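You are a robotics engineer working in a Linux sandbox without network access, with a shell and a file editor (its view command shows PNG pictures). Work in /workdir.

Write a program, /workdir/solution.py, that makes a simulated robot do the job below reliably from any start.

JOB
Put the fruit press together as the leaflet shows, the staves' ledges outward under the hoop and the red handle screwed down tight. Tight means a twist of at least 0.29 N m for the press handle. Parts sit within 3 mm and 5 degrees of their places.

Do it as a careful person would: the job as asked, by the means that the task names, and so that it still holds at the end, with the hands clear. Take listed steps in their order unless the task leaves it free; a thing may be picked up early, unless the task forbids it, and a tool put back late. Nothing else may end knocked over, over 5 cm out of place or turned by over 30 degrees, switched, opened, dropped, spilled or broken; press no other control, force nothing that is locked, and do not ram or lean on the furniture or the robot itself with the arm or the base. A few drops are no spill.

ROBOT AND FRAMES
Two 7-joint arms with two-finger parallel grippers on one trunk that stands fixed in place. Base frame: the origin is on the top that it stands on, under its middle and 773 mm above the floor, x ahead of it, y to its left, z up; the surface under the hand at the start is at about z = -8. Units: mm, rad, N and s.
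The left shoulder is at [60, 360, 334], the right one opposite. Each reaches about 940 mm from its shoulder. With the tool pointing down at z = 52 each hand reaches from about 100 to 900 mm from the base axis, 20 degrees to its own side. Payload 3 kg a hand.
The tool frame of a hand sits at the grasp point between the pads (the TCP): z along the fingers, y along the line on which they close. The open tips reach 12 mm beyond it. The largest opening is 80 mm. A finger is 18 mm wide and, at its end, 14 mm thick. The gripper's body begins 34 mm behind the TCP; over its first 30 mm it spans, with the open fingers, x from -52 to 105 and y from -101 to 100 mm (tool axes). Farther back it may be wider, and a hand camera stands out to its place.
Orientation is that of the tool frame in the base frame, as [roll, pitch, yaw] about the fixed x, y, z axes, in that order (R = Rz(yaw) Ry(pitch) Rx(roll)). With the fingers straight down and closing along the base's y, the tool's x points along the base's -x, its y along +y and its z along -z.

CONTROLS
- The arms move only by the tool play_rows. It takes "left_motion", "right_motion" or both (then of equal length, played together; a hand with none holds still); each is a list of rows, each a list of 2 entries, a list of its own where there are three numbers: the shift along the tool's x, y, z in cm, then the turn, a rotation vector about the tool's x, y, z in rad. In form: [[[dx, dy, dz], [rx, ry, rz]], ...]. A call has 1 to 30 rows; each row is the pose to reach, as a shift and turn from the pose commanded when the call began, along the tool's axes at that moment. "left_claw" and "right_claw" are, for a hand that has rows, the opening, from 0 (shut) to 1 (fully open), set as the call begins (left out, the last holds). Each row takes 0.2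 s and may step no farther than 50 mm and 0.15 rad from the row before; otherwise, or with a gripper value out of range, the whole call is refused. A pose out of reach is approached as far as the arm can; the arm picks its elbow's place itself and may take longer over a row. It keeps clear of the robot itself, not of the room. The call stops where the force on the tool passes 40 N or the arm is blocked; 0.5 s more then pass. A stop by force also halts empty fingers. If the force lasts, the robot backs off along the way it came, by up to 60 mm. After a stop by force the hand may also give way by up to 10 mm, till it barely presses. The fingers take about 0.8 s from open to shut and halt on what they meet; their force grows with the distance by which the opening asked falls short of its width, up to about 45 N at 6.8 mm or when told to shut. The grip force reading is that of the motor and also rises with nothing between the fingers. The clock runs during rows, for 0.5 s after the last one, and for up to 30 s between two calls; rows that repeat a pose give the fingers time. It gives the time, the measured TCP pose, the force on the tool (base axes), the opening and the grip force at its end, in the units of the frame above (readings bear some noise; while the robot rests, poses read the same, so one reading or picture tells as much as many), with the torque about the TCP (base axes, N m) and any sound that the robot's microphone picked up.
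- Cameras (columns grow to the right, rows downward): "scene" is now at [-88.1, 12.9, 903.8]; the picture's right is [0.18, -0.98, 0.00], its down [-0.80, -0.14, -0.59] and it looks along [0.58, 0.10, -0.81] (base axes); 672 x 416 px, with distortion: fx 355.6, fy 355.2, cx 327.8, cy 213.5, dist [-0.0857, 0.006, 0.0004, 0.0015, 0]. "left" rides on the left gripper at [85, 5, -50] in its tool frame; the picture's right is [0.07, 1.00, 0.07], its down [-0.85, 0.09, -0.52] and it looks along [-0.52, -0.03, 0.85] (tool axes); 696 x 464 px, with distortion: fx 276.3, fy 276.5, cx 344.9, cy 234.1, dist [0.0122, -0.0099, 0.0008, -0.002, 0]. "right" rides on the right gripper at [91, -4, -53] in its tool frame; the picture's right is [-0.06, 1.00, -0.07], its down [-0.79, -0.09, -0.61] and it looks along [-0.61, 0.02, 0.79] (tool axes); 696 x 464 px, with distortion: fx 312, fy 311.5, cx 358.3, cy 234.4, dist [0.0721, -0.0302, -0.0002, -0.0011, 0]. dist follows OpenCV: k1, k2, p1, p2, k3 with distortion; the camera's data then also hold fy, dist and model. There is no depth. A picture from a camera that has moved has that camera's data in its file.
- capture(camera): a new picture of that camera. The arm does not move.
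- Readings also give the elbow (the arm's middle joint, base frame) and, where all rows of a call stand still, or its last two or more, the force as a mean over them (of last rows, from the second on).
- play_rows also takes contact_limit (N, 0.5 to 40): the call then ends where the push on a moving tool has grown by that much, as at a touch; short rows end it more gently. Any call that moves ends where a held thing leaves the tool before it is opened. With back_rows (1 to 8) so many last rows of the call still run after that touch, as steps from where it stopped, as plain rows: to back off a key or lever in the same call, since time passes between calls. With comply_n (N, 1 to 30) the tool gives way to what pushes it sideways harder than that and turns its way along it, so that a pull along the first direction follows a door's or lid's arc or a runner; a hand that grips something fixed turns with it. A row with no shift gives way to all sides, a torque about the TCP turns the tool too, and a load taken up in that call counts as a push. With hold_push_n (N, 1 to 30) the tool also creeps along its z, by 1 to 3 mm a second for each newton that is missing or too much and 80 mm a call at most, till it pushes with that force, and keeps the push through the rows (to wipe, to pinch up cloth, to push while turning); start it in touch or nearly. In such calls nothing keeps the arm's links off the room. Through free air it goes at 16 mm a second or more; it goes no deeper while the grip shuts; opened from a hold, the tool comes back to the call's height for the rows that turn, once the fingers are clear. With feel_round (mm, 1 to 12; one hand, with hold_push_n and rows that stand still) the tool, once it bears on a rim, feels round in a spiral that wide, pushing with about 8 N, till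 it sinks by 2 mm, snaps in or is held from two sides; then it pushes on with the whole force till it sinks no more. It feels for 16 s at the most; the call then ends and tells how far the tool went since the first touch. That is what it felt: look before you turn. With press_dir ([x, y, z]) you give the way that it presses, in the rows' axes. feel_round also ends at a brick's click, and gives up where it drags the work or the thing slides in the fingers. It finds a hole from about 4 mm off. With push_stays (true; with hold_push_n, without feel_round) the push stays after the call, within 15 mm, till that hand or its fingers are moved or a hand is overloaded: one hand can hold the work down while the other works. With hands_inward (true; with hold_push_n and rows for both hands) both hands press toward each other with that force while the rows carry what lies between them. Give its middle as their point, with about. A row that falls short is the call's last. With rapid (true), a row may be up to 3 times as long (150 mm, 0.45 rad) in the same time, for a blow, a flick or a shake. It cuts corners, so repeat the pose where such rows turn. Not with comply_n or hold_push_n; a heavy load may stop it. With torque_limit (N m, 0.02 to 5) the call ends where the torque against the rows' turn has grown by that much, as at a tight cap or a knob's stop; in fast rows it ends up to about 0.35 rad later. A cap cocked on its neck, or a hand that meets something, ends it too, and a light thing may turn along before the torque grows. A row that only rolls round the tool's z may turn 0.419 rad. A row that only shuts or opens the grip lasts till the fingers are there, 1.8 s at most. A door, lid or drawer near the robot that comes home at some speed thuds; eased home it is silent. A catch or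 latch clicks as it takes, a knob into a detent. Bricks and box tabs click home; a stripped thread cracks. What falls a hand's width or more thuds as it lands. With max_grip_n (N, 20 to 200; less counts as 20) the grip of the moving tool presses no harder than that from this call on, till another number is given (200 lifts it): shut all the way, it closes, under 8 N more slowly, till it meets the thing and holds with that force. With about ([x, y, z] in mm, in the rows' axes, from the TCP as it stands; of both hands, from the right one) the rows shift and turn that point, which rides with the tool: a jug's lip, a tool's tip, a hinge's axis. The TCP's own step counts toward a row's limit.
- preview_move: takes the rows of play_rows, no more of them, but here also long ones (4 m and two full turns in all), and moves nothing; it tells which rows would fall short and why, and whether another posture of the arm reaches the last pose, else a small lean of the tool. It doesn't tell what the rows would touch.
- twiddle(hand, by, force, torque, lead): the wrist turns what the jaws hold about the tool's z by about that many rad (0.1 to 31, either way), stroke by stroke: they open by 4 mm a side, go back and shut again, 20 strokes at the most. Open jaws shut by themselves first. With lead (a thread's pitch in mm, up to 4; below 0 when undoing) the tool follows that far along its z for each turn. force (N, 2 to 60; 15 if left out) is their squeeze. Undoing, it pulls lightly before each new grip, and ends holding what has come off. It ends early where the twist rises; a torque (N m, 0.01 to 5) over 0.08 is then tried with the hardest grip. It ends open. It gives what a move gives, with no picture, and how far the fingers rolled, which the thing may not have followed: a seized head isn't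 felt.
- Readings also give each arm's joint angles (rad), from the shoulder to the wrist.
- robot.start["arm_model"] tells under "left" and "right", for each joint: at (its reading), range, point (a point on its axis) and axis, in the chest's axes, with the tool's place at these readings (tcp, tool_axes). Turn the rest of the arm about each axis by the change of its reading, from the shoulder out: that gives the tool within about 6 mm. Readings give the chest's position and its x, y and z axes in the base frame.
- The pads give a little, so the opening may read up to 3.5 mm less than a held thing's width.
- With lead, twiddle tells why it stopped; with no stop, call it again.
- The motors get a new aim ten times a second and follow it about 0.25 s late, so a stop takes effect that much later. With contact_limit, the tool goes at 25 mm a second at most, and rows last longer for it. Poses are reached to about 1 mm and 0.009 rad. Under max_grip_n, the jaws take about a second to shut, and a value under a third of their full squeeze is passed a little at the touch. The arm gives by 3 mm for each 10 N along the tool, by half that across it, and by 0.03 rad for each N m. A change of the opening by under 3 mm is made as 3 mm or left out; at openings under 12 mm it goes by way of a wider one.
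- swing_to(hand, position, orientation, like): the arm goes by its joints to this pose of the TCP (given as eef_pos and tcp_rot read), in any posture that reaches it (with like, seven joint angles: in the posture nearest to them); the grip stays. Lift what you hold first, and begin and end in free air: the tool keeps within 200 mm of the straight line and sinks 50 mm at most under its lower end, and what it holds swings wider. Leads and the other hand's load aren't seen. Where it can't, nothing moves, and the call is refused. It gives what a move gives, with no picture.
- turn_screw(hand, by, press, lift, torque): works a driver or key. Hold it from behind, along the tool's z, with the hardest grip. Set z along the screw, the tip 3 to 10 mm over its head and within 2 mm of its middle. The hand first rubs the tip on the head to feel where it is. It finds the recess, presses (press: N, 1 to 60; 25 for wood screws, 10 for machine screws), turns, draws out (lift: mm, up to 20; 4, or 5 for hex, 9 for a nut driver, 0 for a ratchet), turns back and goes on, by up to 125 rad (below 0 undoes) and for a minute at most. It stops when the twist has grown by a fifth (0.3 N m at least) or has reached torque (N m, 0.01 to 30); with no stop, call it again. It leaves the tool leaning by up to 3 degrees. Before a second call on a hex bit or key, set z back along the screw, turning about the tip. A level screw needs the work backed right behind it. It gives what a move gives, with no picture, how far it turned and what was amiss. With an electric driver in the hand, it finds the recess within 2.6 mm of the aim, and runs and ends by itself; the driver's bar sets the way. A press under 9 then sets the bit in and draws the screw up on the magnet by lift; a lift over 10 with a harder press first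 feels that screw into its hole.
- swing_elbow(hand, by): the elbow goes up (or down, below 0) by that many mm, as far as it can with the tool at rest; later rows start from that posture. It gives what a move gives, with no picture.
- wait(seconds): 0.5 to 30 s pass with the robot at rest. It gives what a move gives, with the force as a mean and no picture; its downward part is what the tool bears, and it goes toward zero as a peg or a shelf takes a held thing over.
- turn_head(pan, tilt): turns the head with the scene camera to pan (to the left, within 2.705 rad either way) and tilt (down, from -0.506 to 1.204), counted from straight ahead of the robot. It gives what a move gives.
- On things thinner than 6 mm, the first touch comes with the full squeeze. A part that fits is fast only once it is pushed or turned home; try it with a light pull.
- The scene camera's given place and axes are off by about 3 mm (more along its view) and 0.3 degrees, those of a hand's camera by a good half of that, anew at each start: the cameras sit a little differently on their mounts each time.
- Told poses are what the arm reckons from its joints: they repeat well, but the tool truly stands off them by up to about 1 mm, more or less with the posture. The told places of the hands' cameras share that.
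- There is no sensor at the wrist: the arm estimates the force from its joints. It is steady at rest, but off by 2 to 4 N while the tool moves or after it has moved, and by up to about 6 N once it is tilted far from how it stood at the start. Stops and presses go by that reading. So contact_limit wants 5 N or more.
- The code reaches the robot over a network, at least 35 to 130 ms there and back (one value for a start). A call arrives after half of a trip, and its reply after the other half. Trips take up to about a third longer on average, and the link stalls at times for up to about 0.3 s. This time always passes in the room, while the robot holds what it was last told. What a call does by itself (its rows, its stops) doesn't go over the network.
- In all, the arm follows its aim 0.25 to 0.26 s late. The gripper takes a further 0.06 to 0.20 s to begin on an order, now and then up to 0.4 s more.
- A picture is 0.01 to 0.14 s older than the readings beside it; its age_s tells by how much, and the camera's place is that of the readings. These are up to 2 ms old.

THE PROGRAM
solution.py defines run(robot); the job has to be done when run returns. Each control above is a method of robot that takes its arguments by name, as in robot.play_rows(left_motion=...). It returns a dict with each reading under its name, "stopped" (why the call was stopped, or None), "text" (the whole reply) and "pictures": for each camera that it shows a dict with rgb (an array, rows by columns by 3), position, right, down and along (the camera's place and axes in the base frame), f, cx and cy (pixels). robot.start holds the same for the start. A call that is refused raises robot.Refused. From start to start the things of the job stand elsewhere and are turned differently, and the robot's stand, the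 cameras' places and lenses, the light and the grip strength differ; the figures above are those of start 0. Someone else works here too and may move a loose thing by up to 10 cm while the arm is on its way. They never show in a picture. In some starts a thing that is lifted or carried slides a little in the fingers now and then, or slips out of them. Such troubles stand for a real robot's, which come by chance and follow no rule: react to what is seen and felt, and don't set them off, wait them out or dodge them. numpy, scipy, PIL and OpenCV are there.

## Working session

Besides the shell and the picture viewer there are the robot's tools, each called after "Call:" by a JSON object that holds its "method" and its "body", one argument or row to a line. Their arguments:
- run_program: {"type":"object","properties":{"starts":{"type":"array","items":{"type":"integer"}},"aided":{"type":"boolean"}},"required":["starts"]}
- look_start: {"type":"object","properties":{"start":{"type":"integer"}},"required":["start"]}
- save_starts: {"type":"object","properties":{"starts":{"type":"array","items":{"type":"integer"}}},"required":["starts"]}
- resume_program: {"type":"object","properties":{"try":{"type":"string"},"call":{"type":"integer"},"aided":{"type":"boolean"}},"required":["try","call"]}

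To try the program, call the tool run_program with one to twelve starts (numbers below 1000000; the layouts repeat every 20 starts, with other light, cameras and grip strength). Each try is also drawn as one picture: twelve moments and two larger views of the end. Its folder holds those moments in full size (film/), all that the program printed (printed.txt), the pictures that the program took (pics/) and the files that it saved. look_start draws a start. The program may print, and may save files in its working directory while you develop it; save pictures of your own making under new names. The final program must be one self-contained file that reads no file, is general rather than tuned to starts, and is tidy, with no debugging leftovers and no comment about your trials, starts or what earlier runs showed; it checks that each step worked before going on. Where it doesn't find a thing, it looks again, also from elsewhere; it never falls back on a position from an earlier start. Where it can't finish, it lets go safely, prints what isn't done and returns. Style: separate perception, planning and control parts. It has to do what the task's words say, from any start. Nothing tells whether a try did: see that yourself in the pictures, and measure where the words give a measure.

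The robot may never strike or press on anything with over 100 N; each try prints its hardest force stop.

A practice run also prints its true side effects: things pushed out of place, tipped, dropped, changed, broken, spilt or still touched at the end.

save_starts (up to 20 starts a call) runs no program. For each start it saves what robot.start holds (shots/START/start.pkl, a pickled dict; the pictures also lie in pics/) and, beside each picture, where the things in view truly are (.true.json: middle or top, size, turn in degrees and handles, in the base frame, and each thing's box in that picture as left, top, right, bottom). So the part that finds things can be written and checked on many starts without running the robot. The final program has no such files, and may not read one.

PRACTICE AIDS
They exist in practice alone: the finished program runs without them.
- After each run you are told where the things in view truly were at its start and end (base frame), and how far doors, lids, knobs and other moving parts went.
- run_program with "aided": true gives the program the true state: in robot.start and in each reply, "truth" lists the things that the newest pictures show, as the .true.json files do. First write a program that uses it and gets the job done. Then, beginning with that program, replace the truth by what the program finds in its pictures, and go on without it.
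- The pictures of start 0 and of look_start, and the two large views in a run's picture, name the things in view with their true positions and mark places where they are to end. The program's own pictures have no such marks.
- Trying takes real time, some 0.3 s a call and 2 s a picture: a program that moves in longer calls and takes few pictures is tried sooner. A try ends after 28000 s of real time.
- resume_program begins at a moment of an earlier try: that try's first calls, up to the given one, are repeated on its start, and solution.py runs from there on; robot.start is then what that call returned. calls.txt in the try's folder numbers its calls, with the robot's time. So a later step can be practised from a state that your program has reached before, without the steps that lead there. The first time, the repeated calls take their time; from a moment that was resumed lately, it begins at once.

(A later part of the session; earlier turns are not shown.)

```bash
cd /workdir; wc -l src/*.py; cat src/a_geometry.py src/b_shapes.py
```

```text
  218 src/a_geometry.py
  124 src/b_shapes.py
  233 src/c_vision.py
  107 src/d_finding.py
   88 src/e_planning.py
  146 src/f_control.py
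  299 src/g_job.py
   57 src/z_dev.py
 1272 total
"""Puts the fruit press together: drain plate, staves, hoop, pressing plate, blocks, washer and handle.

The file has five parts: geometry (frames and the parts' shapes), perception (finding shapes in the
hand cameras' pictures), planning (grasps and free places), control (moving one arm) and the job.
Lengths are in mm, angles in rad, all in the base frame unless a name says otherwise.
"""
import copy
import functools
import itertools

import cv2
import numpy as np
from scipy.spatial.transform import Rotation

# ======================================================================================================
# Geometry
# ======================================================================================================

X, Y, Z = np.eye(3)


def turn(vector):
    """The rotation matrix (or matrices) of a rotation vector."""
    return Rotation.from_rotvec(vector).as_matrix()


def rotvec(matrix):
    return Rotation.from_matrix(matrix).as_rotvec()


def norm(vector):
    return np.linalg.norm(vector, axis=-1)


def unit(vector):
    return vector / (norm(vector)[..., None] + 1e-9)


def heading(vector):
    return np.arctan2(vector[1], vector[0])


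def level(angle):
    """The horizontal unit vector (or vectors) with this heading."""
    return np.stack([np.cos(angle), np.sin(angle), np.zeros_like(angle, float)], -1)


def wrap(angle):
    return (angle + np.pi) % (2 * np.pi) - np.pi


def angle_between(a, b):
    return np.arctan2(norm(np.cross(a, b)), a @ b)


def swing(a, b):
    """The smallest rotation that takes direction a to direction b."""
    return turn(unit(np.cross(a, b)) * angle_between(a, b))


class Pose:
    """A rigid placement: origin p and axes R (as columns)."""

    def __init__(self, p=(0, 0, 0), R=None):
        self.p = np.array(p, float)
        self.R = np.eye(3) if R is None else np.array(R, float)
        self.x, self.y, self.z = self.R.T

    def __call__(self, points):
        return np.asarray(points, float) @ self.R.T + self.p

    def __matmul__(self, other):
        return Pose(self(other.p), self.R @ other.R)

    def local(self, points):
        return (points - self.p) @ self.R

    def inverse(self):
        return Pose(-self.p @ self.R, self.R.T)

    def shifted(self, shift):
        return Pose(self.p + shift, self.R)

    def turned(self, rotation, about):
        return Pose(about + rotation @ (self.p - about), rotation @ self.R)


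class Shape:
    """The edges by which a thing is seen and the solids (boxes, tubes round z) that it fills."""

    def __init__(self, name, height=0.0, radius=0.0):
        self.name, self.height, self.radius = name, height, radius
        self.edges = np.zeros((0, 3, 3))  # point, tangent, direction of the lighter side (0 if unknown)
        self.boxes, self.tubes, self.barrels, self.balls = [], [], [], []

    def _add(self, points, tangents, light):
        self.edges = np.concatenate([self.edges, np.stack(np.broadcast_arrays(points, tangents, light), 1)])

    def line(self, a, b, count, light=(0, 0, 0)):
        a, b = np.array(a, float), np.array(b, float)
        self._add(a + (b - a) * np.linspace(0, 1, count + 2)[1:-1, None], unit(b - a), np.array(light, float))

    def circle(self, radius, z, count, light=0, centre=(0, 0, 0)):
        """A level circle; light is +1 where it is lighter outside and -1 where it is lighter inside."""
        out = level((np.arange(count) + 0.5) * 2 * np.pi / count)
        self._add(out * radius + z * Z + centre, np.cross(Z, out), out * light)

    def box(self, low, high, spacing=None):
        """A solid box, with edge points about that far apart."""
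        low, high = np.minimum(low, high).astype(float), np.maximum(low, high).astype(float)
        self.boxes.append((low, high))
        corners = [np.array(c) for c in itertools.product(*zip(low, high))]
        for a, b in itertools.combinations(corners, 2):
            if spacing and np.count_nonzero(a - b) == 1:
                self.line(a, b, max(1, int(norm(b - a) / spacing)))

    def tube(self, inner, outer, bottom, top, count=0):
        """A solid tube, with so many edge points on each outer rim."""
        self.tubes.append((inner, outer, bottom, top))
        if count:
            self.circle(outer, top, count)
        if count and top - bottom > 5:
            self.circle(outer, bottom, count)
            self.barrels.append((outer, bottom, top))

    def ball(self, centre, radius):
        self.balls.append((centre, radius))
        self.box(centre - 0.6 * radius, centre + 0.6 * radius)

    def edges_from(self, eye):
        """The fixed edges, and the outlines of balls and barrels as this eye has them."""
        edges = [self.edges]
        for centre, radius in self.balls:
            sight = unit(eye - centre)
            out = level(np.arange(16) * np.pi / 8) @ swing(Z, sight).T
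            edges.append(np.stack([centre + radius * out, np.cross(sight, out), 0 * out], 1))
        for radius, bottom, top in self.barrels:
            if norm(eye[:2]) > 1.3 * radius:
                heights = np.linspace(bottom, top, int((top - bottom) / 4.3) + 2)[1:-1, None] * Z
                for side in (-1, 1):
                    out = level(heading(eye) + side * np.arccos(radius / norm(eye[:2])))
                    edges.append(np.stack(np.broadcast_arrays(out * radius + heights, Z, 0 * Z), 1))
        return np.concatenate(edges)

    def edges_seen(self, eye):
        edges = self.edges_from(eye)
        return edges[~self.hides(edges[:, 0], eye, -0.1)]

    def hides(self, points, eye, margin):
        """Which of the points the solids, grown by the margin, hide from the eye."""
        ray = eye - points
        ray[np.abs(ray) < 1e-9] = 1e-9
        hidden = np.zeros(len(points), bool)
        for low, high in self.boxes:
            a, b = (low - margin - points) / ray, (high + margin - points) / ray
            hidden |= np.maximum(np.minimum(a, b).max(1), 0) < np.minimum(np.maximum(a, b).min(1), 1)
        nearest = -(points * ray)[:, :2].sum(1) / (ray * ray)[:, :2].sum(1)
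        for inner, outer, bottom, top in self.tubes:
            ends = (np.array([[bottom - margin], [top + margin]]) - points[:, 2]) / ray[:, 2]
            a, b = np.clip(np.sort(ends, 0), 0, 1)
            at_a, at_b, least = (norm((points + t[:, None] * ray)[:, :2]) for t in (a, b, np.clip(nearest, a, b)))
            hidden |= (a < b) & (least < outer + margin) & (np.maximum(at_a, at_b) > inner - margin)
        return hidden

    def cloud(self):
        """Points a few mm apart all over the solids."""
        def ticks(a, b):
            return np.linspace(a, b, int((b - a) / 7) + 2)
        points = [list(itertools.product(*map(ticks, low, high))) for low, high in self.boxes]
        for inner, outer, bottom, top in self.tubes:
            points += [r * level(ticks(0, 2 * np.pi * r) / r) + z * Z
                       for r in ticks(max(inner, 1), outer) for z in ticks(bottom, top)]
        return np.concatenate(points)

    def distance(self, points):
        """How far each point is from the solids; below 0 inside them."""
        gaps = [np.maximum(low - points, points - high) for low, high in self.boxes]
        polar = np.c_[norm(points[:, :2]), points[:, 2]]
        gaps += [np.maximum((inner, bottom) - polar, polar - (outer, top)) for inner, outer, bottom, top in self.tubes]
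        return np.min([norm(np.maximum(gap, 0)) + np.minimum(gap.max(1), 0) for gap in gaps], 0)


class Thing:
    """A shape at a pose and a scale. Its score tells how well the pictures bore it out, from 0 to 1."""

    def __init__(self, shape, pose, scale=1.0, score=0.0):
        self.shape, self.pose, self.scale, self.score = shape, pose, scale, score

    def at(self, pose):
        return Thing(self.shape, pose, self.scale, self.score)

    def world(self, points):
        return self.pose(np.asarray(points, float) * self.scale)

    def local(self, points):
        return self.pose.local(points) / self.scale

    def distance(self, points):
        return self.shape.distance(self.local(points)) * self.scale

    @property
    def middle(self):
        return self.world(self.shape.height / 2 * Z)

    @property
    def top(self):
        return self.world(self.shape.height * Z)

    @property
    def tilt(self):
        return angle_between(self.pose.z, Z)

    @property
    def cloud(self):
        return self.world(self.shape.cloud)


# The parts at scale 1, each with z up from its underside. The pan's x points to the spout, a stave's x
# to its ledge, the hoop's x to a lug and the handle's x along a wing.
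FLOOR, RING_TOP, SPINDLE_TOP = 12.0, 30.0, 161.0
SLOTS, SLOT_RADIUS = 10, 52.0
LEDGE_TOP = 60.0
MAT = 8.0
THREAD_PITCH = 1.5


def slot_frame(index):
    """Where a stave stands in the pan, counted to the left from the spout."""
    axes = turn((index + 0.5) * 2 * np.pi / SLOTS * Z)
    return Pose(SLOT_RADIUS * axes[:, 0] + FLOOR * Z, axes)


def pan_shape():
    pan = Shape("pan", SPINDLE_TOP, 100.0)
    for index, side in itertools.product(range(SLOTS), (-1, 1)):
        slot, z = slot_frame(index), RING_TOP - FLOOR
        pan.line(slot([4.82 * side, -13.3, z]), slot([4.82 * side, 13.3, z]), 5, side * slot.x)
        pan.line(slot([-4.82, 13.3 * side, z]), slot([4.82, 13.3 * side, z]), 2, side * slot.y)
    pan.circle(41.9, RING_TOP, 40, 1)
    pan.circle(64.0, RING_TOP, 70, -1)
    pan.circle(83.8, 28, 70, 1)
    pan.circle(87.9, 28, 70)
    for y in (-14.6, -11.3, 11.3, 14.6):
        pan.line((88, y, 23.3), (100, y, 23.3), 4)
        pan.line((100, y, 10.4), (100, y, 23.3), 2)
    pan.line((100, -14, 10.4), (100, 14, 10.4), 6)
    for tube in ((0, 87.9, 0, FLOOR), (41.9, 64, 0, RING_TOP), (83.8, 87.9, 0, 28), (0, 5, 0, SPINDLE_TOP)):
        pan.tube(*tube)
    return pan


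def stave_shape(ht=4.4, hw=12.95, H=90.0, tw=11.1, lw=7.0, lx=9.6, l0=52.6, l1=59.5):
    stave = Shape("stave", 90.0, 15.0)
    stave.box((-ht, -hw, 0), (ht, hw, H - 5))
    stave.box((-ht, -tw, 0), (ht, tw, H))
    stave.box((0, -lw, l0), (lx, lw, l1))
    for side in (-1, 1):
        for z in (0, H):
            stave.line((side * ht, -tw, z), (side * ht, tw, z), 10)
        for x in (-ht, ht):
            stave.line((x, side * hw, 1), (x, side * hw, H - 4), 22)
        stave.line((-ht, side * tw, H), (ht, side * tw, H), 2)
        for x in (ht, lx):
            stave.line((x, side * lw, l0), (x, side * lw, l1), 1, side * Y)
        for z in (l0, l1):
            stave.line((ht, side * lw, z), (lx, side * lw, z), 1, side * Y)
    for x in (ht, lx):
        stave.line((x, -lw, l0), (x, lw, l0), 4, -Z)
    stave.line((ht, -lw, l1), (ht, lw, l1), 4, Z)
    return stave


def round_shape(name, hole, *steps):
    """A part that goes on the spindle: its hole's radius, then radius, bottom and top of each step."""
    part = Shape(name, steps[-1][2], steps[0][0])
    for radius, bottom, top in steps:
        part.tube(hole, radius, bottom, top, int(16 + radius))
    part.circle(hole, steps[0][1], 16)
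    part.circle(hole, part.height, 16)
    return part


def drain_shape(hole=5.65, r=40.0, h=4.0, r2=10.75, H=62.0):
    return round_shape("drain plate", hole, (r, 0, h), (r2, h, H))


def plate_shape(hole=5.6, r=45.0, b=2.8, h=11.8, r2=17.8, H=30.0):
    return round_shape("pressing plate", hole, (r, b, h), (r2, h, H))


def block_shape(hole=7.4, r=24.55, h=14.0):
    return round_shape("block", hole, (r, 0, h))


def washer_shape(hole=6.7, r=14.5, h=7.5):
    return round_shape("washer", hole, (r, 0, h))


def handle_shape(hole=5.25, r=13.65, h=18.0, bx=24.9, bz=10.7, br=7.7):
    handle = round_shape("handle", hole, (r, 0, h))
    handle.radius = bx + br
    for side in (-1, 1):
        handle.ball(np.array([side * bx, 0, bz]), br)
    handle.box((-bx, -5, bz - 5), (bx, 5, bz + 5))
    return handle


def hoop_shape(ri=59.7, ro=62.4, h=14.0, lx=83.8, lw=5.9, l0=0.6, l1=13.0):
    hoop = Shape("hoop", h, lx)
    hoop.tube(ri, ro, 0, h, 70)
    for z in (0, h):
        hoop.circle(ri, z, 70)
    for side in (-1, 1):
        hoop.box((side * (ro - 1), -lw, l0), (side * lx, lw, l1), 3)
    return hoop


def finger_shape(opening):
    """The two fingers in the tool frame."""
    fingers = Shape("fingers")
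    for side in (-1, 1):
        inner = side * opening / 2
        for half_width, thickness, back, front in ((9, 14, -6, 12), (10, 21, -20, -6), (11, 27, -36, -20)):
            fingers.box((-half_width, inner, back), (half_width, inner + side * thickness, front))
    return fingers


def hand_shape(opening):
    """Fingers, palm, connector, camera and wrist in the tool frame."""
    hand = finger_shape(opening)
    hand.box((-24, -101, -100), (24, 101, -34))
    hand.box((-52, -18, -100), (0, 18, -42))
    hand.box((0, -30, -100), (108, 30, -42))
    hand.tube(0, 55, -260, -100)
    return hand


PAN, STAVE, HOOP, HANDLE = pan_shape(), stave_shape(), hoop_shape(), handle_shape()
DRAIN, PLATE, BLOCK, WASHER = drain_shape(), plate_shape(), block_shape(), washer_shape()
```

```bash
cd /workdir; cat src/c_vision.py src/d_finding.py
```

```text
# ======================================================================================================
# Perception: cameras and edge fitting
# ======================================================================================================

def sample(image, pixels, how=cv2.INTER_LINEAR, border=cv2.BORDER_CONSTANT):
    """The image at a two-dimensional array of pixel places."""
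    return cv2.remap(image, np.ascontiguousarray(pixels, np.float32), None, how, borderMode=border)


def edge_field(image, floor):
    """Per pixel, the edge normal as a doubled-angle vector, nearing length 1 well above the floor."""
    gx = cv2.Sobel(image, cv2.CV_32F, 1, 0, scale=1 / 8)
    gy = cv2.Sobel(image, cv2.CV_32F, 0, 1, scale=1 / 8)
    xx, yy, xy = (cv2.transform(product, np.ones((1, 3))) for product in (gx * gx, gy * gy, gx * gy))
    return np.dstack([xx - yy, 2 * xy]) / (xx + yy + np.float32(floor) ** 2)[..., None]


def doubled_normal(tangents):
    """What edge_field holds on a sharp edge that runs along these tangents."""
    u, v = tangents[..., 0], tangents[..., 1]
    return np.stack([v * v - u * u, -2 * u * v], -1) / (u * u + v * v + 1e-9)[..., None]


class View:
    """A picture, the camera that took it and the fingers that stand in its way."""

    def __init__(self, picture, fingers=None, mount_error=Pose()):
        axes = np.stack([picture["right"], picture["down"], picture["along"]], 1)
        self.told = Pose(picture["position"], turn(rotvec(axes)))
        self.pose = self.told @ mount_error
        self.focal = np.array([picture["f"], picture.get("fy", picture["f"])], float)
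        self.centre = np.array([picture["cx"], picture["cy"]], float)
        self.dist = [float(k) for k in picture.get("dist", [0] * 5)]
        self.fingers = fingers
        rgb = np.asarray(picture["rgb"], np.float32)
        self.image = cv2.GaussianBlur(rgb, (0, 0), 0.7)
        self.light = cv2.GaussianBlur((rgb / 255) ** 2.2, (0, 0), 0.7)  # blur does not shift edges in linear light
        self.size = np.array(self.image.shape[1::-1])
        self.toned = 100 * np.log(self.image + 40)
        self.field = edge_field(self.toned, 5.0)

    def remounted(self, mount_error):
        view = copy.copy(self)
        view.pose = self.told @ mount_error
        return view

    def project(self, points):
        local = self.pose.local(points)
        depth = np.maximum(local[..., 2], 1)
        x, y = local[..., 0] / depth, local[..., 1] / depth
        k1, k2, p1, p2, k3 = self.dist
        r = x * x + y * y
        near = r < 3
        gain = 1 + near * r * (k1 + r * (k2 + r * k3))
        u = x * gain + near * (2 * p1 * x * y + p2 * (r + 2 * x * x))
        v = y * gain + near * (2 * p2 * x * y + p1 * (r + 2 * y * y))
        return np.stack([u, v], -1) * self.focal + self.centre

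    def shows(self, points, blockers=(), border=6):
        """Which points lie in the picture with neither a finger nor a blocker before them."""
        pixels = self.project(points)
        shown = ((pixels > border) & (pixels < self.size - 1 - border)).all(1)
        for thing in [*blockers, *([self.fingers] if self.fingers else [])]:
            shown &= ~thing.shape.hides(thing.local(points), thing.local(self.pose.p), 0.8)
        return shown

    def colours(self, points):
        return sample(self.image, self.project(points)[None], border=cv2.BORDER_REPLICATE)[0]

    def visible_edges(self, thing, blockers=()):
        edges = thing.shape.edges_seen(thing.local(self.pose.p))
        return edges[self.shows(thing.world(edges[:, 0]), blockers)]

    def measure(self, thing, edges, reach):
        """Looks across each edge, so many pixels to both sides: place, normal and strength of what it meets."""
        points = thing.world(edges[:, 0])
        at = self.project(points)
        along = unit(self.project(points + 0.2 * edges[:, 1] @ thing.pose.R.T) - at)
        normal = along[:, ::-1] * (1, -1)
        lighter = np.sign(((self.project(points + 0.2 * edges[:, 2] @ thing.pose.R.T) - at) * normal).sum(1))
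        steps = np.arange(-reach - 1, reach + 1.01, 0.5)
        across = at[:, None] + normal[:, None] * steps[:, None]
        profile = sum(sample(self.light, across + k * along[:, None], cv2.INTER_CUBIC, cv2.BORDER_REPLICATE)
                      for k in (-1, 0, 1)) / 3
        change = profile[:, 2:] - profile[:, :-2]
        slope = norm(change) * (change.sum(2) * lighter[:, None] >= 0)
        before, peak, after, steps = slope[:, :-2], slope[:, 1:-1], slope[:, 2:], steps[2:-2]
        contrast = peak / np.sqrt(norm(profile[:, 2:-2]) + 0.005)
        strength = contrast ** 2 / (contrast ** 2 + 0.045 ** 2) * ((peak >= before) & (peak >= after))
        best = np.argmax(strength * np.sqrt(contrast) * np.exp(-(steps / reach) ** 2), 1)
        before, peak, after, strength = (a[np.arange(len(at)), best] for a in (before, peak, after, strength))
        offset = steps[best] + 0.25 * np.clip((after - before) / (2 * peak - before - after + 1e-6), -1, 1)
        return at + normal * offset[:, None], normal, strength


def nudged(thing, step, frame):
    """The thing after a shift (step[:3]) and a turn (step[3:6]) in the given frame."""
    return thing.at(frame @ Pose(step[:3], turn(step[3:6])) @ frame.inverse() @ thing.pose)


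def edge_score(thing, views, blockers=()):
    """The share of the thing's visible edges that the pictures show, from about 0 to 1."""
    return _step_scores(thing, views, blockers, np.zeros((1, 6)), thing.pose, 400)[0]


def _step_scores(thing, views, blockers, steps, frame, points, seen_as=None):
    rotations = (frame.R @ turn(steps[:, 3:]) @ frame.R.T).transpose(0, 2, 1)
    origins = frame(steps[:, :3])[:, None]
    total, count = np.zeros(len(steps)), 0
    for view in views:
        edges = view.visible_edges(seen_as or thing, blockers)
        weight = len(edges)
        if weight:
            edges = edges[np.unique(np.linspace(0, weight - 1, points).astype(int))]
            places = (thing.world(edges[:, 0]) - frame.p) @ rotations + origins
            pixels = view.project(places)
            tangents = view.project(places + 0.3 * edges[:, 1] @ thing.pose.R.T @ rotations) - pixels
            total += weight * (sample(view.field, pixels) * doubled_normal(tangents)).sum(2).mean(1)
            count += weight
    return total / (count + 5)


def search(thing, views, spread, blockers=(), frame=None, tries=1000):
    """The best-scoring pose within the spread (three shifts, three turns) round the thing's own."""
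    frame, spread = frame or thing.pose, np.array(spread, float)
    random = np.random.default_rng(0)
    steps = random.uniform(-1, 1, (tries, 6)) * spread
    steps[:tries // 3] *= np.linspace(0, 1, tries // 3)[:, None]
    best = thing
    for narrowing in (0.25, 0.14, 0.08, 0.04, 0.02, 0.0):
        scores = _step_scores(thing, views, blockers, steps, frame, 40 + 80 // len(views), best)
        kept = steps[np.argsort(-scores)[:25]]
        best = nudged(thing, kept[0], frame)
        tried = np.repeat(kept, 12, 0) + random.normal(size=(300, 6)) * spread * narrowing
        steps = np.clip(np.concatenate([kept, tried]), -spread, spread)
    best.score = edge_score(best, views, blockers)
    return best


def solve_edges(arrange, prior, blockers, reaches):
    """Robust least squares of edge distances. arrange(x) gives the thing and the views for the unknowns
    x, which are expected within the prior of 0."""
    prior = np.array(prior, float)
    free = np.diag(prior)[prior > 0]
    x = np.zeros(len(free))
    for reach in reaches:
        thing, views = arrange(x @ free)
        edges = [view.visible_edges(thing, blockers) for view in views]
        found = [view.measure(thing, e, reach) for view, e in zip(views, edges) if len(e)]
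        if not found:
            break
        place, normal, strength = (np.concatenate(a) for a in zip(*found))

        def misses(x):
            thing, views = arrange(x @ free)
            pixels = np.concatenate([view.project(thing.world(e[:, 0])) for view, e in zip(views, edges)])
            return ((pixels - place) * normal).sum(1)

        miss = misses(x)
        slopes = np.stack([(misses(x + 1e-3 * k) - miss) / 1e-3 for k in np.eye(len(x))], 1)
        step = np.zeros(len(x))
        for _ in range(6):
            weighted = slopes.T * strength / (1 + ((miss + slopes @ step) / (0.25 * reach)) ** 2)
            step = -np.linalg.solve(weighted @ slopes + np.eye(len(x)), weighted @ miss + x)
        x = x + step
    return x @ free


def refine(thing, views, prior, blockers=(), frame=None, reaches=(3, 2, 2, 1.5)):
    """The nearby pose that lays the thing's edges on those of the pictures, to a part of a pixel."""
    frame = frame or thing.pose
    step = solve_edges(lambda x: (nudged(thing, x, frame), views), prior, blockers, reaches)
    fitted = nudged(thing, step, frame)
    fitted.score = edge_score(fitted, views, blockers)
    return fitted


def fit(thing, views, spread, blockers=(), frame=None, tries=1000):
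    return refine(search(thing, views, spread, blockers, frame, tries), views, spread, blockers, frame)


class PlanView:
    """A view redrawn as a map of level planes, in which a shape's level edges are looked for all over."""

    def __init__(self, view, centre, half_size, cell=1.25):
        self.view, self.cell = view, cell
        ticks = np.arange(-half_size, half_size, cell)
        self.grid = np.stack([*np.meshgrid(centre[0] + ticks, centre[1] + ticks), np.zeros((len(ticks),) * 2)], -1)
        self.fields = {}

    def drawn(self, image, z):
        return sample(image, self.view.project(self.grid + z * Z))

    def field(self, z):
        if z not in self.fields:
            self.fields[z] = edge_field(cv2.GaussianBlur(self.drawn(self.view.toned, z), (0, 0), 0.7), 4.0)
        return self.fields[z]

    def response(self, thing):
        """For each cell, the score of the thing's upward edges if its origin stood there."""
        edges = thing.shape.edges_seen(thing.local(thing.pose.p + 1e5 * Z))
        points, tangents = thing.world(edges[:, 0]), edges[:, 1] @ thing.pose.R.T
        upward = (np.abs(tangents[:, 2]) < 0.4) & (thing.distance(points + Z) > 0.5)
        points, normals = points[upward], doubled_normal(tangents[upward])
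        cells = np.round((points - thing.pose.p)[:, :2] / self.cell).astype(int)
        heights = 3 * np.round(points[:, 2] / 3)
        half, total = np.abs(cells).max(), 0
        for z in np.unique(heights):
            kernel = np.zeros((2 * half + 1, 2 * half + 1, 2), np.float32)
            np.add.at(kernel, tuple((cells[heights == z, ::-1] + half).T), normals[heights == z])
            for k in (0, 1):
                total = total + cv2.filter2D(self.field(z)[..., k], -1, kernel[..., k], borderType=cv2.BORDER_CONSTANT)
        return total / len(points)

    def peaks(self, scores, count, apart):
        """The cells of the highest local peaks of a map of scores."""
        size = 2 * int(apart / self.cell) + 1
        rows, columns = np.nonzero((scores >= cv2.dilate(scores, np.ones((size, size)))) & (scores > 0.05))
        order = np.argsort(-scores[rows, columns])[:count]
        return list(zip(rows[order], columns[order]))

    def scan(self, things, count):
        """The likeliest places for any of these things, which differ in height or turn."""
        scores = np.stack([self.response(thing) for thing in things])
        found = []
        for cell in self.peaks(scores.max(0), count, 12):
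            best = int(np.argmax(scores[(slice(None), *cell)]))
            pose = things[best].pose
            found.append(things[best].at(Pose(self.grid[cell] + pose.p[2] * Z, pose.R)))
            found[-1].score = scores[(best, *cell)]
        return found


# ======================================================================================================
# Perception: finding the things of the job
# ======================================================================================================

def find_pan(view, centre, table, scales):
    """The pan's rough pose in one picture, to within a whole number of slots, or None."""
    guesses = [Thing(PAN, Pose(table * Z, turn(k * np.pi / 20 * Z)), s) for k in range(4) for s in scales]
    found = PlanView(view, centre, 300).scan(guesses, 1)
    return found[0] if found and found[0].score > 0.3 else None


def turned_to_spout(pan, views, blockers=()):
    """Of the ten turns that show the same slots, the one that also shows the spout."""
    turns = [pan.at(pan.pose @ Pose(R=turn(k * 2 * np.pi / SLOTS * Z))) for k in range(SLOTS)]
    return max(turns, key=lambda thing: edge_score(thing, views, blockers))


def calibrate(pan, views, scale_doubt):
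    """The pan's pose and scale, and how the camera truly sits on the hand, from views from several sides."""
    def mount_error(x):
        return Pose(x[7:10], turn(x[10:]))

    def arrange(x):
        moved = nudged(pan, x, pan.pose)
        moved.scale += x[6]
        return moved, [view.remounted(mount_error(x)) for view in views]

    prior = [20, 20, 20, 0, 0, 0.2, scale_doubt, 4, 4, 6, 0.008, 0.008, 0.008]
    solution = solve_edges(arrange, prior, (), (8, 6, 4, 3, 2, 1.5, 1.5))
    fitted, corrected = arrange(solution)
    fitted = turned_to_spout(fitted, corrected)
    fitted.score = edge_score(fitted, corrected)
    return fitted, mount_error(solution)


def ledge_darkness(stave, views, blockers=()):
    """How much darker than the wood the ledge is where it is best seen, from 0 to 1."""
    probes = stave.world([[9.5, -3, 57], [9.5, 3, 57], [4.5, -10, 60], [4.5, 10, 60], [4.5, 0, 72], [4.5, 0, 82]])
    reds = [view.colours(probes)[:, 0] + 1 for view in views
            if stave.local(view.pose.p)[0] > 15 and view.shows(probes[:2], blockers).all()]
    return max([1 - red[:2].max() / np.sort(red[2:])[1] for red in reds], default=0)


def find_standing_staves(views, pan, centre, half_size, blockers):
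    """Upright staves whose ledges face the cameras: each dark spot is tried as a ledge."""
    foot = pan.pose.p[2] + MAT * pan.scale
    tried, found = [], []
    for view in views:
        plan = PlanView(view, centre, half_size)
        red = plan.drawn(view.toned, foot + (LEDGE_TOP - 2) * pan.scale)[..., 0]
        disc = cv2.getStructuringElement(cv2.MORPH_ELLIPSE, (15, 15))
        dark = cv2.morphologyEx(cv2.GaussianBlur(red, (0, 0), 1.2), cv2.MORPH_BLACKHAT, disc) / 100
        for cell in plan.peaks(cv2.GaussianBlur(dark, (0, 0), 2) * (cv2.erode(red, disc) > 0), 45, 8):
            spot = plan.grid[cell] + foot * Z
            if norm((spot - pan.pose.p)[:2]) > 95 * pan.scale and all(norm(spot - other) > 3 for other in tried):
                tried.append(spot)
                guess = Thing(STAVE, Pose(spot - 7 * X), pan.scale)
                guess = search(guess, views, (5, 4, 2, 0, 0, 0.9), blockers, Pose(spot), 400)
                if guess.score > 0.25 and ledge_darkness(guess, views) > 0.45:
                    found.append(guess)
    staves = []
    for guess in sorted(found, key=lambda stave: -stave.score):
        if all(norm(guess.middle - stave.middle) > 12 for stave in staves):
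            stave = refine(guess, views, (3, 3, 3, 0, 0, 0.2), [*blockers, *staves])
            if stave.score > 0.42:
                staves.append(stave)
    return staves


def has_own_colour(thing, views):
    """Tells the red handle from the yellow washer, whose tops are much alike in shape."""
    if thing.shape not in (HANDLE, WASHER):
        return True
    probes = thing.world(10 * level(np.arange(8) * np.pi / 4) + thing.shape.height * Z)
    colours = np.concatenate([view.colours(probes)[view.shows(probes)] for view in views])
    if not len(colours):
        return False
    red, green, blue = np.median(colours, 0)
    yellow = green - blue > 0.27 * (red - blue)
    return min(green, blue) < 0.75 * red and yellow == (thing.shape is WASHER)


def find_flat_parts(shape, plans, pan, blockers):
    """The parts of this shape that lie about level on the table or the mat, the likeliest first."""
    views = [plan.view for plan in plans]
    turns = np.arange(12) * np.pi / 12 if shape in (HOOP, HANDLE) else [0.0]
    guesses = [Thing(shape, Pose((pan.pose.p[2] + 6) * Z, turn(a * Z)), pan.scale) for a in turns]
    spots = sorted((spot for plan in plans for spot in plan.scan(guesses, 6)), key=lambda spot: -spot.score)
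    tried, found = [], []
    for spot in spots:
        free = norm((spot.pose.p - pan.pose.p)[:2]) > 90
        if free and len(tried) < 6 and all(norm(spot.pose.p - other) > 10 for other in tried):
            tried.append(spot.pose.p)
            part = fit(spot, views, (8, 8, 8, 0.25, 0.25, 0.2 * (len(turns) > 1)), blockers)
            if part.score > 0.42 and has_own_colour(part, views):
                found.append(part)
    found.sort(key=lambda part: -part.score)
    return [a for k, a in enumerate(found) if all(norm(a.middle - b.middle) > shape.radius for b in found[:k])]


def fit_held(thing, view, tool, blockers=()):
    """Where a held thing is. It can slide along the pads and swivel between them."""
    held = fit(thing, [view], (2, 1.5, 2, 0.03, 0.06, 0.06), blockers, tool, 400)
    slid = fit(thing, [view], (8, 2, 10, 0.05, 0.35, 0.1), blockers, tool, 2500)
    return slid if slid.score > held.score + 0.04 else held
```

```bash
cd /workdir; cat src/e_planning.py src/f_control.py
```

```text
# ======================================================================================================
# Planning
# ======================================================================================================

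STAVE_LEAN = 0.16  # the hand leans outward so that its connector passes the spindle
STAVE_GRIP_DEPTH = 12.0
FINGERTIP = 12.0


def assembly_order():
    """The leaflet's steps: each part's shape and its seat in the pan's frame."""
    heights = FLOOR + np.cumsum([0] + [shape.height for shape in (DRAIN, PLATE, BLOCK, BLOCK, WASHER)])
    stack = [(shape, Pose(z * Z)) for shape, z in zip((DRAIN, PLATE, BLOCK, BLOCK, WASHER, HANDLE), heights)]
    staves = [(STAVE, slot_frame(index)) for index in range(3, 3 + SLOTS)]
    hoop = (HOOP, Pose((FLOOR + LEDGE_TOP) * Z, turn(np.pi / 2 * Z)))
    return [stack[0], *staves, hoop, *stack[1:]]


def seated(shape, seat, pan):
    return Thing(shape, Pose(pan.world(seat.p), pan.pose.R @ seat.R), pan.scale)


def tool_axes(facing, lean=0.0):
    """Fingers down, the camera on the side with this heading, the hand leaning toward that side."""
    return turn(facing * Z) @ turn(lean * Y) @ np.diag([1.0, -1.0, -1.0])


def facing_of(axes):
    return heading(swing(axes[:, 2], -Z) @ axes[:, 0])


class Grasp:
    """A tool pose on a thing, the thing's width there and the opening on the way in."""

    def __init__(self, pose, width, opening):
        self.pose, self.width, self.opening = pose, width, opening


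def grasps_on(thing):
    """The ways to hold an upright thing from which it can be put on the press."""
    shape, scale = thing.shape, thing.scale
    if shape is STAVE:
        tips = shape.height * scale - STAVE_GRIP_DEPTH
        holds, width = [(0 * X, tool_axes(0, STAVE_LEAN))], 26 * scale
    elif shape is HOOP:
        tips = 2.0
        holds, width = [(74 * scale * level(a), tool_axes(a)) for a in (0.0, np.pi)], 12 * scale
    else:
        _, radius, bottom, top = shape.tubes[-1]
        tips = max(bottom * scale + 1.5, top * scale - 17)
        facings = (0.0, np.pi) if shape is HANDLE else np.arange(24) * np.pi / 12
        holds, width = [(0 * X, tool_axes(a)) for a in facings], 2 * radius * scale
    return [Grasp(thing.pose @ Pose(at + (tips + FINGERTIP) * Z, axes), width, width + spare)
            for at, axes in holds for spare in (16, 9)]


def clearance(grasp, obstacles):
    """The least distance between the open hand and the obstacles."""
    points = np.concatenate([thing.cloud for thing in obstacles])
    return hand_shape(grasp.opening).distance(grasp.pose.local(points)).min()


def grasp_cost(grasp, obstacles, easy_facing, failed):
    """Low for a grasp that is clear of other things, easy on the wrist and unlike those that failed."""
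    tight = max(0.0, 7 - clearance(grasp, obstacles))
    tried = sum(norm(grasp.pose.p - pose.p) < 10 and abs(grasp.pose.y @ pose.y) > 0.85 for pose in failed)
    awkward = abs(wrap(facing_of(grasp.pose.R) - easy_facing))
    return 0.15 * tight ** 2 + awkward + 2 * tried - 0.1 * (grasp.opening - grasp.width)


def carried_to(tool, held, seat):
    """The tool pose that brings the held thing to the seat; round things keep their turn."""
    if held.shape in (STAVE, HOOP):
        return seat @ held.pose.inverse() @ tool
    return tool.turned(swing(held.pose.z, seat.z), held.pose.p).shifted(seat.p - held.pose.p)


def way_round(start, goal, post, keep):
    """Level waypoints from start to goal that stay so far from an upright post."""
    a, b = (start - post) * (1, 1, 0), (goal - post) * (1, 1, 0)
    nearest = a + (b - a) * np.clip(-(a @ (b - a)) / (norm(b - a) ** 2 + 1e-9), 0, 1)
    if norm(nearest) > min(keep, norm(a), norm(b)) - 5:
        return []
    sweep = wrap(heading(b) - heading(a))
    first, last = (np.arccos(min(1.0, keep / norm(end))) for end in (a, b))
    return list(post + keep * level(heading(a) + np.sign(sweep) * np.linspace(first, abs(sweep) - last, 5)))


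# ======================================================================================================
# Control
# ======================================================================================================

class Trouble(Exception):
    """A step did not work out as planned."""


def steps_between(a, b, stride, twist=0.14):
    """Evenly spaced poses after a and up to b."""
    rotation = rotvec(a.R.T @ b.R)
    count = int(max(1, np.ceil(norm(b.p - a.p) / stride - 1e-6), np.ceil(norm(rotation) / twist - 1e-6)))
    return [Pose(a.p + (b.p - a.p) * t, a.R @ turn(rotation * t)) for t in np.arange(1, count + 1) / count]


class Arm:
    """One arm with its gripper and camera."""

    def __init__(self, robot, name):
        self.robot, self.name = robot, name
        self.side = 1 if name == "left" else -1
        self.shoulder = np.array([60.0, 360.0 * self.side, 334.0])
        self._read(robot.start)
        self.aim = self.pose  # the pose last commanded, from which rows are counted
        self.held_width = None
        self.mount_error = Pose()
        self.mount = self.pose.inverse() @ View(robot.start["pictures"][name]).pose

    def _read(self, reply):
        def value(key):
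            return np.array(reply[f"{self.name}_{key}"], float)
        self.pose = Pose(value("eef_pos"), Rotation.from_euler("xyz", value("tcp_rot")).as_matrix())
        self.force, self.torque, self.joints = value("contact_force"), value("torque"), value("joint angles")
        self.width = float(value("width"))

    def _play(self, poses, opening=None, **options):
        rows = [self.aim.inverse() @ pose for pose in poses]
        options[f"{self.name}_motion"] = [[(row.p / 10).tolist(), rotvec(row.R).tolist()] for row in rows]
        if opening is not None:
            options[f"{self.name}_claw"] = float(np.clip(opening / 80, 0, 1))
        reply = self.robot.play_rows(**options)
        self._read(reply)
        self.aim = poses[-1]
        if reply["stopped"] or not self.is_at(self.aim, 1.6, 0.02):
            self.aim = self.pose
        if self.held_width and self.width < 0.6 * self.held_width:
            self.held_width = None
            raise Trouble("it slipped out of the fingers")
        return reply["stopped"]

    def is_at(self, pose, distance, angle):
        return norm(self.pose.p - pose.p) < distance and norm(rotvec(self.pose.R.T @ pose.R)) < angle

    def _follow(self, poses, opening=None):
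        """Moves through free air along closely spaced poses."""
        while poses:
            poses = steps_between(self.aim, poses[0], 45) + poses[1:]
            part, poses = poses[:20], poses[20:]
            stopped = self._play(part, opening)
            if stopped or not self.is_at(part[-1], 25, 0.25):
                raise Trouble(f"the {self.name} arm fell short: {stopped or 'out of reach'}")

    def move(self, goal, stride=25.0, opening=None):
        """A straight move through free air."""
        for _ in range(3):
            self._follow(steps_between(self.aim, goal, stride) + [goal], opening)
            if self.is_at(goal, 1.6, 0.02):
                return
        raise Trouble(f"the {self.name} hand does not get to its goal")

    def touch(self, goal, force=6.0, stride=3.0):
        """A slow straight move that ends where it meets something. Tells how far it fell short."""
        self._play((steps_between(self.aim, goal, stride) + [goal])[:30], contact_limit=force)
        return norm(self.pose.p - goal.p)

    def rise(self, height):
        if self.pose.p[2] < height - 2:
            self._follow(steps_between(self.aim, self.aim.shifted((height - self.aim.p[2]) * Z), 20))

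    def _easiest_facing(self, place):
        """The facing at which the wrist is in the middle of its range."""
        return heading(place - self.shoulder) + self.side * 0.75 * np.pi

    def travel(self, goal, height, via=(), opening=None):
        """Up to a safe height, across and down to the goal, turning the way that the wrist allows."""
        start = self.aim
        guess = heading(start.p - self.shoulder) + self.side * (np.pi + self.joints[6])
        first = guess + wrap(facing_of(start.R) - guess)
        last = self._easiest_facing(goal.p) + wrap(facing_of(goal.R) - self._easiest_facing(goal.p))
        leans = [rotvec(tool_axes(a).T @ pose.R) for a, pose in ((first, start), (last, goal))]
        corners = np.array([start.p, *via, goal.p])
        corners[:, 2] = np.maximum(corners[:, 2], height)
        gone = np.r_[0, np.cumsum(norm(np.diff(corners, axis=0)) + 1e-6)]
        count = int(max(gone[-1] / 40, (abs(last - first) + norm(leans[1] - leans[0])) / 0.138)) + 1
        poses = steps_between(start, Pose(corners[0], start.R), 25)
        for t in np.arange(count + 1) / count:
            axes = tool_axes(first + (last - first) * t) @ turn(leans[0] + (leans[1] - leans[0]) * t)
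            poses.append(Pose([np.interp(t * gone[-1], gone, column) for column in corners.T], axes))
        self._follow(poses + poses[-1:], opening)
        self.move(goal)

    def straighten(self):
        """Brings the elbow back up after it has swung aside. Only in free air."""
        if abs(self.joints[2]) > 0.7 or abs(self.joints[4]) > 0.9:
            azimuth, easiest = -self.side * heading(self.pose.p - self.shoulder), self._easiest_facing(self.pose.p)
            wrist = self.side * wrap(facing_of(self.pose.R) - easiest) - np.pi / 4
            try:
                self._read(self.robot.swing_to(
                    hand=self.name, position=self.pose.p.tolist(), like=[azimuth, -0.2, 0, 2.4, 0, 0.9, wrist],
                    orientation=Rotation.from_matrix(self.pose.R).as_euler("xyz").tolist()))
            except self.robot.Refused:
                return
            self.aim = self.pose

    def grip(self, width):
        """Shuts the fingers on a thing of this width."""
        self._play([self.aim], 0)
        if not width - 4.5 < self.width < width + 2:
            raise Trouble(f"the fingers shut to {self.width:.0f} mm, not to {width:.0f} mm")
        self.held_width = self.width

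    def open(self, opening):
        self.held_width = None
        self._play([self.aim], opening)

    def roll(self, angle, sink=0.0, stride=0.4, **options):
        """Turns about the tool's axis, clockwise from above, while sinking along it."""
        goal = self.aim @ Pose(sink * Z, turn(angle * Z))
        return self._play(steps_between(self.aim, goal, 10, stride), **options)

    def feel_for_hole(self, radius):
        self._play([self.aim] * 5, hold_push_n=8, feel_round=radius)
        self.aim = self.pose

    def look(self):
        picture = self.robot.capture(camera=self.name)["pictures"][self.name]
        return View(picture, Thing(finger_shape(self.width), self.pose), self.mount_error)

    def viewpoint(self, target, facing, slant, distance):
        """The tool pose from which the camera sees the target from that side, slant and distance."""
        sight = self.mount.R @ (0, -0.12, 1)
        axes = tool_axes(facing, slant - np.arctan2(-sight[0], sight[2]))
        eye = target + distance * (np.sin(slant) * level(facing) + np.cos(slant) * Z)
        return Pose(eye - axes @ self.mount.p, axes)
```

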